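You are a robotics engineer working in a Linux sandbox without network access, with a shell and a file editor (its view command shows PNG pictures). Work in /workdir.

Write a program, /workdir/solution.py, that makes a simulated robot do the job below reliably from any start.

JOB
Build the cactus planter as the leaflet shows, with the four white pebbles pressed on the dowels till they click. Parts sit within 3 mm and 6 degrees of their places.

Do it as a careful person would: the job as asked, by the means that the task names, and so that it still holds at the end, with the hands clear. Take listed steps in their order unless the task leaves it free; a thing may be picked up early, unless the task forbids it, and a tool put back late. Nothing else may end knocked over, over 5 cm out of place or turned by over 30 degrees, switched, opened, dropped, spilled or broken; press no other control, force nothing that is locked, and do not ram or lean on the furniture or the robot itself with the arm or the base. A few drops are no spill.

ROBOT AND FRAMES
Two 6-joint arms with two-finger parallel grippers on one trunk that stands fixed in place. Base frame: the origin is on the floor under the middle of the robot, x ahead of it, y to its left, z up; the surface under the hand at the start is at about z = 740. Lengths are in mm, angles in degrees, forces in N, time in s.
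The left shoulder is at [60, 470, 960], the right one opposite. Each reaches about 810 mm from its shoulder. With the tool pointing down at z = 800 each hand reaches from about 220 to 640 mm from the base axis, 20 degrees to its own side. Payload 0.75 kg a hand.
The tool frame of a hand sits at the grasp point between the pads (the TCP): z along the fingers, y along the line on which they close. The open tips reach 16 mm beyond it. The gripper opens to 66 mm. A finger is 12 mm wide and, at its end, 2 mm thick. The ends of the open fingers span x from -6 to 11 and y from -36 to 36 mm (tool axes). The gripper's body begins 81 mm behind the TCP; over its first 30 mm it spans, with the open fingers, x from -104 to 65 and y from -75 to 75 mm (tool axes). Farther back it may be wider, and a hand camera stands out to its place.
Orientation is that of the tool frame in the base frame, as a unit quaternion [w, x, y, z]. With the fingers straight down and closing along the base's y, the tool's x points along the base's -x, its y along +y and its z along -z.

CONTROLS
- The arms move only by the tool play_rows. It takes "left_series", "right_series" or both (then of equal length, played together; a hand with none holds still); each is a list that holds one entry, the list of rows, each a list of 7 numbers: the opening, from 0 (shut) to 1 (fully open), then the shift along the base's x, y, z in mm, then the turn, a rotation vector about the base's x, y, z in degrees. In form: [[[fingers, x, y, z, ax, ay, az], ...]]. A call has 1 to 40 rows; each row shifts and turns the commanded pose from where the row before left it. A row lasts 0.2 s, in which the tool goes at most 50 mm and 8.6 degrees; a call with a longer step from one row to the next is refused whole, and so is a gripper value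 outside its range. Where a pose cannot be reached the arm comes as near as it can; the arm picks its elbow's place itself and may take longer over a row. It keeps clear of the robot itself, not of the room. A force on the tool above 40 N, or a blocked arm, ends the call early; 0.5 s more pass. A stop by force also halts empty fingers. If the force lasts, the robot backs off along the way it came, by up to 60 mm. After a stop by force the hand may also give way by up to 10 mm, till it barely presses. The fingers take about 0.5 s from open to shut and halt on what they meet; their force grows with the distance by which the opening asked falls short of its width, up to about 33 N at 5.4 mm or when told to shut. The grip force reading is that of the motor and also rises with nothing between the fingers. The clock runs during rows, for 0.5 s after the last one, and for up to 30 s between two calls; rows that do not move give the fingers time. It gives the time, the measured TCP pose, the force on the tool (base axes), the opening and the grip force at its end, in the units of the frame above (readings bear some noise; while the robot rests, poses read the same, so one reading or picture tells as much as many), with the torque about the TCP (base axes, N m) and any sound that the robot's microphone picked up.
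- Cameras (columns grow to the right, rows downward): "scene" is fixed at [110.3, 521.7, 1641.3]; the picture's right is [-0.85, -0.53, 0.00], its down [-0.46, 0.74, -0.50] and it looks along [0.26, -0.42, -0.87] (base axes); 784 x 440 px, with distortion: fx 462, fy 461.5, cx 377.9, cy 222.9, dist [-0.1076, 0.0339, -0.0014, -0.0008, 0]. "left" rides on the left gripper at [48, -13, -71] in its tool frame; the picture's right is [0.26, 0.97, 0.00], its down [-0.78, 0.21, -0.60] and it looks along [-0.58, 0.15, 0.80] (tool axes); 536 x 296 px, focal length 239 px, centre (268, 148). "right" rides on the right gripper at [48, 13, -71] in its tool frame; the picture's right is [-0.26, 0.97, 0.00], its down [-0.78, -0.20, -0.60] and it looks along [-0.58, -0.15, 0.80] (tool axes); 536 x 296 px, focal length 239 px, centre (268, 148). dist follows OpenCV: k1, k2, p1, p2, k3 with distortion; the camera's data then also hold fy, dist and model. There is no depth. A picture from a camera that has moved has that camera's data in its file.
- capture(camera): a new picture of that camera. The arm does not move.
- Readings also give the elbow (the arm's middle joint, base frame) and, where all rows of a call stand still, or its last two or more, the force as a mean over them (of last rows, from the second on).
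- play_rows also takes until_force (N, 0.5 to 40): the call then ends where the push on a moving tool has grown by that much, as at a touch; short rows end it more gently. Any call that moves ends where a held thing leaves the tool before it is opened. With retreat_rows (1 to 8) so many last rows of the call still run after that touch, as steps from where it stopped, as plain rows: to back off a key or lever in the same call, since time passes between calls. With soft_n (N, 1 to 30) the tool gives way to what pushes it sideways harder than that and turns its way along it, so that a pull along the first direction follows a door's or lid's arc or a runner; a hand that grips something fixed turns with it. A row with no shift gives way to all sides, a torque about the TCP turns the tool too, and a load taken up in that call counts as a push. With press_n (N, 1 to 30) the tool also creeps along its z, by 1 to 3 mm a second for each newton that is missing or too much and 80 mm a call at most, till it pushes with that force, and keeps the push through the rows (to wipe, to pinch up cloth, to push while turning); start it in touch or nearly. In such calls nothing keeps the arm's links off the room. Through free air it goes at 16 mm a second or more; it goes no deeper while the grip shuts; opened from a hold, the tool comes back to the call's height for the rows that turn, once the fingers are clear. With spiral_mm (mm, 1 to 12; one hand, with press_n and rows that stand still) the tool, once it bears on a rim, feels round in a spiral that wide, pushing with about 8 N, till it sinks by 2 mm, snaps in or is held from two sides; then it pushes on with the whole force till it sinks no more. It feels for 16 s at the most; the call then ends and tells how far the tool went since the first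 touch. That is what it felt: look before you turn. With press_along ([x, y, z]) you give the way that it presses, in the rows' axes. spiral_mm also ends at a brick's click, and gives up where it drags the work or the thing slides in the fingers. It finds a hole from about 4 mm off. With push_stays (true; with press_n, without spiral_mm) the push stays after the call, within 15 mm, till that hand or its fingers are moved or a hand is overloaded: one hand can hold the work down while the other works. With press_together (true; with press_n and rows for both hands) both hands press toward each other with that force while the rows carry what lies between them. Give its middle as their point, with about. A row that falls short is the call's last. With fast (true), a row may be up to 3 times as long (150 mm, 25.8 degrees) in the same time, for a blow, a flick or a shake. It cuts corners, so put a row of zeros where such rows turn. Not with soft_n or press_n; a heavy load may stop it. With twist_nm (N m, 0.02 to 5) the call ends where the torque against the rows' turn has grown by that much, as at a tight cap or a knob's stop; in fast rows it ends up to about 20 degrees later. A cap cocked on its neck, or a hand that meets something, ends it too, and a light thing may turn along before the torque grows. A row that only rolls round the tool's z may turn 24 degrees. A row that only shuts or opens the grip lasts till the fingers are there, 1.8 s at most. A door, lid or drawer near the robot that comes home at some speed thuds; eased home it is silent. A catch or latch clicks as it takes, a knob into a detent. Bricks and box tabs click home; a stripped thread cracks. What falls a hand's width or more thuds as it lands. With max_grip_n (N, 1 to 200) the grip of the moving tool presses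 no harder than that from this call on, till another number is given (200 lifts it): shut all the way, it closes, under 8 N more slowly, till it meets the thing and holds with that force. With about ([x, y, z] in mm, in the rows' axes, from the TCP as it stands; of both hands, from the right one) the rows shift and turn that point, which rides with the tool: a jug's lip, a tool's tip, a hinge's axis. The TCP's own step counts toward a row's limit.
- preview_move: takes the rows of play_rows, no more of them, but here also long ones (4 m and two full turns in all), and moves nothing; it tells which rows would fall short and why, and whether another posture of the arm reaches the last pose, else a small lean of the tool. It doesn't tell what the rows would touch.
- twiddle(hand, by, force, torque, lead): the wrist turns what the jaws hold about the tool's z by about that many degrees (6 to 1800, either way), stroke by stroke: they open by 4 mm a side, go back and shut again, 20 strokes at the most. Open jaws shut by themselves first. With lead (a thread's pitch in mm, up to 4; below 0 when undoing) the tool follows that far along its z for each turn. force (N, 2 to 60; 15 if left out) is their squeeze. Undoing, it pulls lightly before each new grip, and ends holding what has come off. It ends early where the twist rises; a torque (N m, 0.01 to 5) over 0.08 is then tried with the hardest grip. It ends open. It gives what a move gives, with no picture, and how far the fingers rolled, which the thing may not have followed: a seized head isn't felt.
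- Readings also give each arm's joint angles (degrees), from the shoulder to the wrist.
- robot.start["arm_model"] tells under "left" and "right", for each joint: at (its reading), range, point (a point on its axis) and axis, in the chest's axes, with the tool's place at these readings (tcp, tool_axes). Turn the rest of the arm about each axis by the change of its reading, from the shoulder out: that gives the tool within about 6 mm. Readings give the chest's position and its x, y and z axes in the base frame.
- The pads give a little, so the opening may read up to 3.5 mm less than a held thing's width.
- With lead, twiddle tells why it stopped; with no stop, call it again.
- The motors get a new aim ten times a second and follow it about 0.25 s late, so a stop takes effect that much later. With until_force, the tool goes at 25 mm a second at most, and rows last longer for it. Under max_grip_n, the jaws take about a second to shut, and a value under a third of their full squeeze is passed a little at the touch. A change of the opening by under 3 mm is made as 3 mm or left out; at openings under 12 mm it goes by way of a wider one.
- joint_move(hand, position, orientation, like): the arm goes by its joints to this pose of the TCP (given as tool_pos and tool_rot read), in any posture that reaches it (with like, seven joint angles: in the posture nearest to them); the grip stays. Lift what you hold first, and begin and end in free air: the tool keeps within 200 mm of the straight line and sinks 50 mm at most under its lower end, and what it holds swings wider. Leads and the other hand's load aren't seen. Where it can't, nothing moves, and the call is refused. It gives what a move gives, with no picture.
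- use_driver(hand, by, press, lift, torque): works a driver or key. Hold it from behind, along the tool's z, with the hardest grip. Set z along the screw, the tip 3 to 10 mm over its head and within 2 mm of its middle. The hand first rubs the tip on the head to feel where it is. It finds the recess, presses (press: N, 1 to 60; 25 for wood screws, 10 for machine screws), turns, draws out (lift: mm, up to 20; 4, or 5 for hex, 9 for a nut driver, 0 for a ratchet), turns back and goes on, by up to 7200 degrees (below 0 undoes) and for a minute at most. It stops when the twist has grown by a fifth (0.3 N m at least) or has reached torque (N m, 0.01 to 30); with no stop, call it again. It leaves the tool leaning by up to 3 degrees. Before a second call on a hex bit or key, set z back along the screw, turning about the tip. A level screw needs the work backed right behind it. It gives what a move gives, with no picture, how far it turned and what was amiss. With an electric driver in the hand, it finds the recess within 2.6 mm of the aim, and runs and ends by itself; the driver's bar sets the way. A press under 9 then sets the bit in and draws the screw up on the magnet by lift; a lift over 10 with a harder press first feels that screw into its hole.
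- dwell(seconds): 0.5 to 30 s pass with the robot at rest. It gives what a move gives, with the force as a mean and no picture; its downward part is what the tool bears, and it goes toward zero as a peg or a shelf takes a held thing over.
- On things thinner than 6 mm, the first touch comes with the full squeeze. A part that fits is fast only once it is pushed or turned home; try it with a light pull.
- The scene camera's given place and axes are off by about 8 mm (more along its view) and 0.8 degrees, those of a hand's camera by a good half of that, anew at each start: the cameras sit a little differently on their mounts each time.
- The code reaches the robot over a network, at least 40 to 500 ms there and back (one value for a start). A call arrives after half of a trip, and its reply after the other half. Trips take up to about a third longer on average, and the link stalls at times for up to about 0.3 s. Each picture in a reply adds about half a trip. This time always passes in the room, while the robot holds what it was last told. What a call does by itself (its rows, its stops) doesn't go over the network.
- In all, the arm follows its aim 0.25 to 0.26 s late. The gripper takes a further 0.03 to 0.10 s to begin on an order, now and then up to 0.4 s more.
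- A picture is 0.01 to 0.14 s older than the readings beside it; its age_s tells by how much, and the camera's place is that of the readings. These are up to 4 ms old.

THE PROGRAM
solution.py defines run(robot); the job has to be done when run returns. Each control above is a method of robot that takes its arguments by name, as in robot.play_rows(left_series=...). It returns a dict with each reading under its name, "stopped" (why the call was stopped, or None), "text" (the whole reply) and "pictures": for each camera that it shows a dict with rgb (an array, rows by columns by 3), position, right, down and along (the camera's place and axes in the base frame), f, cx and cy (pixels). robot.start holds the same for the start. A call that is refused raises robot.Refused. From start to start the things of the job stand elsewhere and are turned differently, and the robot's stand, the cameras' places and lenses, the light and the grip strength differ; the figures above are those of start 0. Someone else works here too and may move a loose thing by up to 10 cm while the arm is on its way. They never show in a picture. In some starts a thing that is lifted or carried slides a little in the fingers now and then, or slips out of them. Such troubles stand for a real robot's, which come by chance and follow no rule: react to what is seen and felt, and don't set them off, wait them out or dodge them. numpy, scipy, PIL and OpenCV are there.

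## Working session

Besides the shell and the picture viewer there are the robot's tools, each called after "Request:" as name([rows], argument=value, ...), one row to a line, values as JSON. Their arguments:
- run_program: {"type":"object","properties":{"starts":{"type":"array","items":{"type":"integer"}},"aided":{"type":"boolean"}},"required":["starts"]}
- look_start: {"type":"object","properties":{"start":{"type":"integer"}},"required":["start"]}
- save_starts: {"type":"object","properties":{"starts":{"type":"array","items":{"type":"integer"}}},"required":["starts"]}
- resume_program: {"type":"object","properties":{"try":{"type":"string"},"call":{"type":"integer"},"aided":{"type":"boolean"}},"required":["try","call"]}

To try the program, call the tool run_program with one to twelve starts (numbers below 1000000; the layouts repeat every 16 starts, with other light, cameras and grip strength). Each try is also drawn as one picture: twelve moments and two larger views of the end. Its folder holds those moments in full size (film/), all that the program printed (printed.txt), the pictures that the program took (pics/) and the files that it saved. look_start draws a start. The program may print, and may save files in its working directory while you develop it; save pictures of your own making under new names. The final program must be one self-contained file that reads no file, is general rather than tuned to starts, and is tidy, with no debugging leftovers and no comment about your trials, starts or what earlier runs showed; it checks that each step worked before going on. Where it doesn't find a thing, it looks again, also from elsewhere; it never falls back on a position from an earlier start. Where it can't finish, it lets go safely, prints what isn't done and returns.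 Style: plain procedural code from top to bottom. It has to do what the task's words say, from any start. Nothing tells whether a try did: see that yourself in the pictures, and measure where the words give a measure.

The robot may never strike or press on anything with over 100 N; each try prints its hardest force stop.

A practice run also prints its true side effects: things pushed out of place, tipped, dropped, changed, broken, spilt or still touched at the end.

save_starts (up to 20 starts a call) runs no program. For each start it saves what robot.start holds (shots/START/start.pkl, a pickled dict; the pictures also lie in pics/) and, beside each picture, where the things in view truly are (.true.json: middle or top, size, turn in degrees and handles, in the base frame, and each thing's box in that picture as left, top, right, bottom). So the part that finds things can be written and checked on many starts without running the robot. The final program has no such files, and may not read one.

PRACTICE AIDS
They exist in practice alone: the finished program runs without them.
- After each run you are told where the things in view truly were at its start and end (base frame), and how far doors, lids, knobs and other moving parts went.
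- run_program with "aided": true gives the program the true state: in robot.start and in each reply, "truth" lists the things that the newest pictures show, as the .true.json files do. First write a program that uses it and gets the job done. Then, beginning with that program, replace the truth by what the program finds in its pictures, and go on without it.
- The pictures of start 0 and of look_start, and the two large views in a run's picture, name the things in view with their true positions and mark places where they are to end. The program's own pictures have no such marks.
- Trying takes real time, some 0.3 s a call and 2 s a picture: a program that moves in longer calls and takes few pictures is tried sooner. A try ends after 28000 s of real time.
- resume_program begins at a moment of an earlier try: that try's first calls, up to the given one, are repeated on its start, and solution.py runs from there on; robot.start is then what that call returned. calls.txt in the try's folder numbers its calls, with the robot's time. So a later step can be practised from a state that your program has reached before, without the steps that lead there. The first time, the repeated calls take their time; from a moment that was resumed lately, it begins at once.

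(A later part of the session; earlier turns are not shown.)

```bash
cd /workdir && ls && ls src && cat src/p1*.py src/p2*.py src/p3*.py
```

```text
__pycache__
ba0.py
boxfit.py
build.sh
closeups.py
d.sh
dev.py
devlog.py
dragfit.py
ed.py
ev.sh
evalfind.py
geo0.py
kin0.py
labels.py
layouts.py
lumpfit.py
pics
pics.py
planter.py
plot.py
replay.py
runs
shapefit.py
shots
solution.py
src
src_ctx4
start0
survey_opt.py
t.py
t2.py
t3.py
t4.py
t5.py
t6.py
t7.py
tail_dev.py
tail_exp.py
tail_survey.py
trk0.py
v
p1_geometry.py
p2_shapes.py
p3_motion.py
p4_vision.py
p5_find.py
p6_plan.py
p7_look.py
p8_handle.py
p9_job.py
"""Builds the cactus planter: slats over the dowels, pebbles, gravel bed, cacti.

The hand cameras first survey the table. These pictures calibrate both arms and show
where the parts lie. Each part is then looked at from nearby, taken, put in its place
and checked. Lengths are in mm, angles in radians, poses are 4 x 4 matrices.
"""
from copy import copy
from types import SimpleNamespace

import cv2
import numpy as np
from scipy.spatial import ConvexHull
from scipy.spatial.transform import Rotation

cv2.setNumThreads(1)

DEG = np.pi / 180
TABLE = 740.0
HANDS = ("left", "right")
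SIDE = {"left": -1, "right": 1}
UP = np.array([0.0, 0.0, 1.0])


def say(*words): #dev
    with open("dev.txt", "a") as f: print(*[np.round(w, 2) if isinstance(w, (float, np.ndarray, list)) else w for w in words], file=f) #dev
class Trouble(Exception):
    """A step did not work out."""


# ---------------------------------------------------------------- poses

def turn(axis, angle):
    """The pose that turns about x, y or z (axis 0, 1 or 2); angle may be an array."""
    angle = np.asarray(angle, float)
    out = np.tile(np.eye(4), angle.shape + (1, 1))
    i, j = (axis + 1) % 3, (axis + 2) % 3
    out[..., i, i] = out[..., j, j] = np.cos(angle)
    out[..., j, i] = np.sin(angle)
    out[..., i, j] = -np.sin(angle)
    return out


def shift(x=0.0, y=0.0, z=0.0):
    out = np.eye(4)
    out[:3, 3] = x, y, z
    return out


def nudge(step):
    """The pose given by a rotation vector and a shift."""
    out = shift(*step[3:])
    out[:3, :3] = cv2.Rodrigues(np.array(step[:3], float))[0]
    return out


def pose_from(axes, place):
    out = shift(*place)
    out[:3, :3] = Rotation.from_matrix(axes).as_matrix()
    return out


def step_of(pose):
    """The inverse of nudge."""
    return np.r_[Rotation.from_matrix(pose[:3, :3]).as_rotvec(), pose[:3, 3]]


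def inverse(pose):
    return np.linalg.inv(pose)


def apply(pose, points):
    return np.asarray(points, float) @ pose[:3, :3].T + pose[:3, 3]


def length(vectors):
    return np.linalg.norm(vectors, axis=-1)


def yaw_of(pose):
    return np.arctan2(pose[1, 0], pose[0, 0])


def lean_of(pose):
    """The angle between the pose's z axis and the vertical."""
    return np.arccos(np.clip(pose[2, 2], -1, 1))


def flat_pose(x, y, z, yaw):
    return shift(x, y, z) @ turn(2, yaw)


# ---------------------------------------------------------------- the arms

ELBOW_AHEAD = 59.55
WRIST_TO_TCP = 199.7
TOOL_DOWN = turn(1, np.pi)
JOINT_LOW = np.array([-170, -100, 17, -150, 12, -168]) * DEG
JOINT_HIGH = np.array([170, 68.5, 160, 150, 120, 168]) * DEG
PAD_X = 3.0
TIP_Z = 16.0
FULL_OPENING = 66.0


def stated_build(hand):
    """An arm's geometry as its readings assume it; mount is the camera's pose in the tool frame."""
    side = SIDE[hand]
    axes = np.array([[-0.2564 * side, 0.9666, 0.0], [-0.7757, -0.2060 * side, -0.5967],
                     [-0.5768, -0.1528 * side, 0.8025]])
    return SimpleNamespace(side=side, shoulder=shift(60, -470 * side, 960), upper=300.0, fore=300.0,
                           offsets=np.zeros(6), mount=pose_from(axes.T, (48.15, 12.85 * side, -71.15)))


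def arm_links(build, joints):
    """The frames after each of the six joints."""
    angles = np.moveaxis(joints + build.offsets, -1, 0)
    links = [build.shoulder @ turn(2, build.side * angles[0])]
    links.append(links[-1] @ turn(1, angles[1]))
    links.append(links[-1] @ shift(ELBOW_AHEAD, 0, build.upper) @ turn(1, angles[2] - np.pi / 2))
    links.append(links[-1] @ shift(build.fore) @ turn(0, build.side * angles[3]))
    links.append(links[-1] @ turn(1, angles[4]))
    links.append(links[-1] @ turn(0, build.side * angles[5]))
    return links


def tool_at(build, joints):
    return arm_links(build, joints)[-1] @ shift(WRIST_TO_TCP) @ turn(1, np.pi / 2)


def joints_for(build, tool):
    """Joint readings for one or many tool poses; a pose out of reach gives a straight arm."""
    tool = inverse(build.shoulder) @ tool
    wrist = tool[..., :3, 3] - WRIST_TO_TCP * tool[..., :3, 2]
    heading = np.arctan2(wrist[..., 1], wrist[..., 0])
    rise = np.arctan2(wrist[..., 2], length(wrist[..., :2]))
    span, upper, fore = length(wrist), np.hypot(ELBOW_AHEAD, build.upper), build.fore
    over = np.arccos(np.clip((upper**2 + span**2 - fore**2) / (2 * upper * span), -1, 1))
    under = np.arccos(np.clip((fore**2 + span**2 - upper**2) / (2 * fore * span), -1, 1))
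    lift = np.arctan2(build.upper, ELBOW_AHEAD) - rise - over
    rest = turn(1, rise - under) @ turn(2, -heading) @ tool @ turn(1, -np.pi / 2)
    return np.stack([build.side * heading, lift, np.pi / 2 + under - rise - lift,
                     build.side * np.arctan2(rest[..., 1, 0], -rest[..., 2, 0]),
                     np.arccos(np.clip(rest[..., 0, 0], -1, 1)),
                     build.side * np.arctan2(rest[..., 0, 1], rest[..., 0, 2])], -1) - build.offsets


# ---------------------------------------------------------------- shapes

PLATE = 17.0
SLAT = 13.0
DOWEL_TOP = 67.0
DOWELS = np.array([[83.0, 38.0], [83.0, -38.0], [-83.0, 38.0], [-83.0, -38.0]])
BED = (140.0, 50.0, 52.0)
HOLE_PITCH = 46.0
STEM = 16.0
PEBBLE = 20.0


def solid(corners, colour, rounding=0.0):
    """A convex piece: its face planes, and points along its edges with the faces that meet there."""
    corners = np.array(corners, float)
    hull = ConvexHull(corners)
    normals = hull.equations[:, :3]
    points, ways, faces = [], [], []
    for i, triangle in enumerate(hull.simplices):
        for k, j in enumerate(hull.neighbors[i]):
            if j > i and normals[i] @ normals[j] < 0.99999:
                start, end = corners[np.delete(triangle, k)]
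                count = int(np.ceil(length(end - start) / 4))
                points += [start + (end - start) * (n + 0.5) / count for n in range(count)]
                ways += [(end - start) / count] * count
                faces += [normals[[i, j]]] * count
    centre = (corners.max(0) + corners.min(0)) / 2
    return SimpleNamespace(colour=colour, corners=corners[hull.vertices], centre=centre, rounding=rounding,
                           radius=length(corners - centre).max(),
                           planes=np.unique(hull.equations.round(5), axis=0),
                           points=np.array(points), ways=np.array(ways), faces=np.array(faces))


def circle(count):
    angles = np.arange(count) * 2 * np.pi / count
    return np.c_[np.cos(angles), np.sin(angles), np.zeros(count)]


def block(size, colour, at=(0, 0, 0), rounding=0.6):
    signs = np.array([[x, y, z] for x in (-1, 1) for y in (-1, 1) for z in (-1, 1)])
    return solid(signs * np.array(size) / 2 + at, colour, rounding)


def turned(profile, colour, at=(0, 0, 0), oval=1.0, count=16):
    """A piece as from a lathe, given by pairs of height and radius."""
    rings = [circle(count) * [radius, radius * oval, 0] + height * UP for height, radius in profile]
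    return solid(np.vstack(rings) + at, colour)


def hole(x, y, z, radius=4.6):
    """The rim of a hole in a level face."""
    rim = circle(16) * radius
    return SimpleNamespace(colour="hole", corners=rim + [x, y, z], centre=np.array([x, y, z], float),
                           radius=radius, rounding=0.0, planes=None, points=rim + [x, y, z],
                           ways=np.cross(UP, rim) * np.pi / 8, faces=np.tile([UP, -UP], (16, 1, 1)))


def slat_shape(size, colour):
    return [block((size, 22, SLAT), colour, rounding=1.2)] + [
        hole(end * (size / 2 - 12), 0, face * SLAT / 2) for end in (-1, 1) for face in (-1, 1)]


def cactus_shape(width, depth, height, colour, flower=None):
    outline = [(-1, 0.64), (-0.9, 0.78), (-0.7, 0.91), (-0.4, 0.98), (0, 1), (0.4, 0.93),
               (0.7, 0.77), (0.9, 0.51), (1, 0.18)]
    body = turned([(z * height / 2, r * width / 2) for z, r in outline], colour, oval=depth / width)
    pieces = [body, turned([(-STEM, 3.8), (0, 3.8)], "wood", at=(0, 0, -height / 2), count=12)]
    if flower:
        pieces.append(turned([(0, 5), (2.5, 7)], flower, at=(0, 0, height / 2), count=12))
    return pieces


SHAPES = {
    "slat board": [block((260, 240, 8), "blue")],
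    "cactus board": [block((230, 210, 8), "blue"), block((200, 30, 18), "rail", at=(0, 74.5, 13))],
    "base": [block((196, 106, PLATE - 2.6), "orange", at=(0, 0, 1.3))] + [
        turned([(PLATE, 4), (DOWEL_TOP - 1.5, 4), (DOWEL_TOP, 3)], "wood", at=(x, y, -PLATE / 2), count=12)
        for x, y in DOWELS],
    "long slat": slat_shape(190, "dark"),
    "short slat": slat_shape(100, "red"),
    "pebble": [turned([(-10, 8.6), (-7.5, 10.6), (-3.5, 11.8), (3.5, 11.8), (7.5, 10.8), (10, 9)], "white"),
               hole(0, 0, -PEBBLE / 2, 4.4)],
    "bed": [block(BED, "grey")] + [hole(n * HOLE_PITCH, 0, BED[2] / 2) for n in (-1, 0, 1)],
    "round cactus": cactus_shape(31.6, 28.5, 32, "lime", "pink"),
    "tall cactus": cactus_shape(24.7, 20.5, 55, "green"),
    "flat cactus": cactus_shape(33.5, 17.6, 44, "teal", "yellow"),
}
CORNERS = {kind: np.vstack([piece.corners for piece in pieces]) for kind, pieces in SHAPES.items()}


def finger_shape(side):
    """One finger of the shut gripper, from rows of z and the spans in x and y there."""
    rows = [(15.5, (-1.5, 7.5), (0, 2.6)), (-17, (-11, 15), (2.2, 15.5)), (-36, (-20, 19.5), (5.5, 22.5)),
            (-48, (-24, 27), (6, 28)), (-85, (-20, 20), (5, 25))]
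    return [solid([[x, side * y, z] for z, xs, ys in pair for x in xs for y in ys], "black")
            for pair in zip(rows, rows[1:])]


COLOURS = sorted({piece.colour for pieces in SHAPES.values() for piece in pieces})
FINGERS = {side: finger_shape(side) for side in (-1, 1)}


def hit_distances(piece, pose, eye, rays, swell=0.0):
    """How many ray lengths from the eye each ray enters the piece; infinite where it misses."""
    out = np.full(len(rays), np.inf)
    towards = apply(pose, piece.centre) - eye
    along = rays @ towards
    near = towards @ towards - along**2 / (rays**2).sum(1) < (piece.radius + 2 * abs(swell)) ** 2
    if piece.planes is None or not near.any():
        return out
    normals = piece.planes[:, :3] @ pose[:3, :3].T
    gaps = normals @ (eye - pose[:3, 3]) + piece.planes[:, 3] - swell
    rates = rays[near] @ normals.T + 1e-9
    crossings = -gaps / rates
    enter = np.where(rates < 0, crossings, -np.inf).max(1)
    leave = np.where(rates > 0, crossings, np.inf).min(1)
    out[near] = np.where((enter < leave) & (leave > 0), enter, np.inf)
    return out


# ---------------------------------------------------------------- moving

FRICTION = np.array([0.3, 0.85, 0.45, 0.12, 0.12, 0.3]) * DEG
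STICKY = np.array([0, 1, 0, 0, 0, 1])  # joints that are left leaning on their friction after a move
NIMBLE = [1, 3, 4, 5]  # joints that make the fine steps
NOD = np.array([0, 0.5, 0, 0, 0, 0]) * DEG
STIFFNESS = np.array([43, 265, 227, 10, 37, 10]) * 1000.0  # N mm a radian
PARKED = np.array([-18, -14, 107, 0, 87, -18]) * DEG


def new_arm(hand):
    """joints are as read, aim is what the motors were last told, lead the part of it that overcomes friction."""
    return SimpleNamespace(hand=hand, stated=stated_build(hand), true=stated_build(hand), joints=None, aim=None,
                           lead=np.zeros(6), order=FULL_OPENING, opening=FULL_OPENING, load=0.0, held=None)


def tool_of(arm):
    return tool_at(arm.true, arm.joints)


def note(world, reply):
    for hand, arm in world.arms.items():
        axes = Rotation.from_quat(np.roll(reply[hand + "_tool_rot"], -1)).as_matrix()
        arm.joints = joints_for(arm.stated, pose_from(axes, reply[hand + "_tool_pos"]))
        arm.opening = reply[hand + "_gripper_width"]
        arm.load = reply[hand + "_ft_force"][2]
    world.clicks += any(word in str(reply.get("heard")) for word in ("snap", "click"))
    if "heard" in reply: say("HEARD", reply["heard"]) #dev
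    return reply


def aim_for(joints):
    """The aim at which these joints rest in the middle of their friction, against gravity."""
    sag = np.zeros(np.shape(joints))
    sag[..., 1] = -0.65 - 1.25 * np.sin(joints[..., 1])
    sag[..., 2] = -0.57
    sag[..., 3] = 0.45 * np.sin(joints[..., 3])
    sag[..., 4] = -0.3 * np.sin(joints[..., 1] + joints[..., 2] + joints[..., 4])
    return joints + sag * DEG


def play(world, arm, aims):
    """Sends the motors through these aims, one a row."""
    rows = []
    for aim in aims:
        before, after = tool_at(arm.stated, np.array([arm.aim, aim]))
        move = after[:3, 3] - before[:3, 3]
        spin = step_of(after @ inverse(before))[:3] / DEG
        parts = int(max(length(move) / 49, length(spin) / 8.4)) + 1
        rows += [np.r_[arm.order / FULL_OPENING, move / parts, spin / parts].tolist()] * parts
        arm.aim = aim
    for first in range(0, len(rows), 40):
        stopped = note(world, world.robot.play_rows(**{arm.hand + "_series": [rows[first:first + 40]]}))["stopped"]
        if stopped:
            anchor(world, arm, arm.joints)
        if arm.held and arm.opening < 3:
            stopped = "the held thing left the tool"
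        if stopped:
            raise Trouble(f"the {arm.hand} arm stopped: {stopped}")


def anchor(world, arm, joints):
    """Goes to these joints by an absolute move, after which the aim is known exactly."""
    arm.aim, arm.lead = aim_for(joints), np.zeros(6)
    tool = tool_at(arm.stated, arm.aim)
    note(world, world.robot.joint_move(
        hand=arm.hand, position=tool[:3, 3].tolist(),
        orientation=np.roll(Rotation.from_matrix(tool[:3, :3]).as_quat(), 1).tolist(),
        like=np.insert(arm.aim / DEG, 2, 0).tolist()))


def densely(waypoints, count=12):
    return np.vstack([waypoints[0]] + [np.linspace(a, b, count + 1)[1:] for a, b in zip(waypoints, waypoints[1:])])


def glide(world, arm, waypoints, pace=36.0):
    """Goes through joint waypoints at pace mm a row, pushing each joint through its friction."""
    path = densely([arm.joints, *waypoints])
    tools = tool_at(arm.stated, path)
    shifts = length(np.diff(tools[:, :3, 3], axis=0))
    turns = length(np.diff(tools[:, :3, :3], axis=0).reshape(-1, 9)) / np.sqrt(2)
    effort = np.r_[0, np.cumsum(np.maximum(shifts, turns / DEG * 4.7) / pace + 1e-9)]
    count = int(effort[-1]) + 3
    speeds = np.minimum(2.5, np.minimum(np.arange(count) + 1, count - np.arange(count)))
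    marks = np.r_[0, np.cumsum(speeds)] / speeds.sum() * effort[-1]
    stops = np.column_stack([np.interp(marks, effort, angles) for angles in path.T])
    push = np.tanh(np.diff(stops, axis=0) / speeds[:, None] * speeds.sum() / FRICTION * 3) * FRICTION
    aims = aim_for(stops[1:]) + push
    arm.lead = push[-1] * STICKY
    play(world, arm, [*aims, aims[-1], aim_for(stops[-1]) + arm.lead])


def between(start, end, share):
    """The pose this share of the straight way from start to end."""
    pose = nudge(np.r_[step_of(end @ inverse(start))[:3] * share, 0, 0, 0]) @ start
    pose[:3, 3] = start[:3, 3] + share * (end[:3, 3] - start[:3, 3])
    return pose


def line(arm, start, end):
    """Joint waypoints on the straight way between two tool poses."""
    step = step_of(inverse(start) @ end)
    shares = np.linspace(0, 1, int(max(length(step[3:]) / 12, length(step[:3]) / (4 * DEG))) + 2)[1:]
    tools = np.array([between(start, end, share) for share in shares])
    return np.clip(joints_for(arm.true, tools), JOINT_LOW - DEG, JOINT_HIGH + DEG)


def slide(world, arm, tool, pace=10.0):
    glide(world, arm, line(arm, tool_of(arm), tool), pace)


def twists(frame, origin):
    """How turns about and shifts along a frame's axes move a body, as seen at the origin."""
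    axes = frame[:3, :3]
    return np.block([[axes, np.zeros((3, 3))], [np.cross(axes.T, origin - frame[:3, 3]).T, axes]])


def joint_twists(build, joints, origin):
    return np.column_stack([twists(link, origin)[:, axis] * (1 if axis == 1 else build.side)
                            for link, axis in zip(arm_links(build, joints), (2, 1, 1, 0, 1, 0))])


def miss(arm, tool, point):
    """The turn and the shift, of a point of the tool frame, that are lacking to the wanted tool pose."""
    now = tool_of(arm)
    return np.r_[step_of(tool @ inverse(now))[:3], apply(tool, point) - apply(now, point)]


def fine_step(arm, point, wanted):
    """The change of the nimble joints that turns and shifts a point of the tool frame so; the tool may lean for it."""
    weights = np.array([25, 25, 100, 1, 1, 1])
    moves = joint_twists(arm.true, arm.joints, apply(tool_of(arm), point))[:, NIMBLE]
    step = np.zeros(6)
    step[NIMBLE] = np.linalg.lstsq(moves * weights[:, None], wanted * weights, rcond=None)[0]
    return step


def inch(world, arm, tool, point, rows=1):
    """A fine step, never upward, that brings a point of the tool frame nearer to its place.

    The motors ignore very small changes, so the step begins with a nod that stays within the shoulder's friction."""
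    wanted = miss(arm, tool, point) * [0.5, 0.5, 0.6, 0.5, 0.5, 1]
    wanted[5] = min(wanted[5], 0)
    step = fine_step(arm, point, wanted)
    lead = arm.lead.copy()
    lead[1] = max(lead[1], 0.75 * FRICTION[1])
    if abs(step[5]) > 0.2 * DEG:
        lead[5] = 0.75 * FRICTION[5] * np.sign(step[5])
    aims = arm.aim + lead - arm.lead + np.outer(np.arange(1, rows + 1) / rows, step)
    arm.lead = lead
    play(world, arm, [aims[0] - NOD, *aims, aims[-1]])


def wiggle(world, arm, point, radius):
    """Leads a point of the tool frame round in a level spiral and back, twisting the tool a little."""
    shares = np.arange(1, 25) / 24
    angles = shares * 7 * np.pi
    steps = [fine_step(arm, point, np.r_[0, 0, 0.2 * DEG * np.sin(0.6 * angle), np.cos(angle), np.sin(angle), 0])
             * radius * np.sqrt(share) for share, angle in zip(shares, angles)]
    play(world, arm, [*(arm.aim + steps), arm.aim, arm.aim])


def push(world, arm, point, force):
    """Presses a point of the tool frame straight down, by aiming each joint as far on as that force bends it."""
    bend = -force * joint_twists(arm.true, arm.joints, apply(tool_of(arm), point))[5] / STIFFNESS
    play(world, arm, arm.aim + np.outer([0.25, 0.5, 0.75, 1, 1], bend))


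def set_opening(world, arm, opening):
    arm.order = min(opening, FULL_OPENING)
    play(world, arm, [arm.aim] * 2)
```

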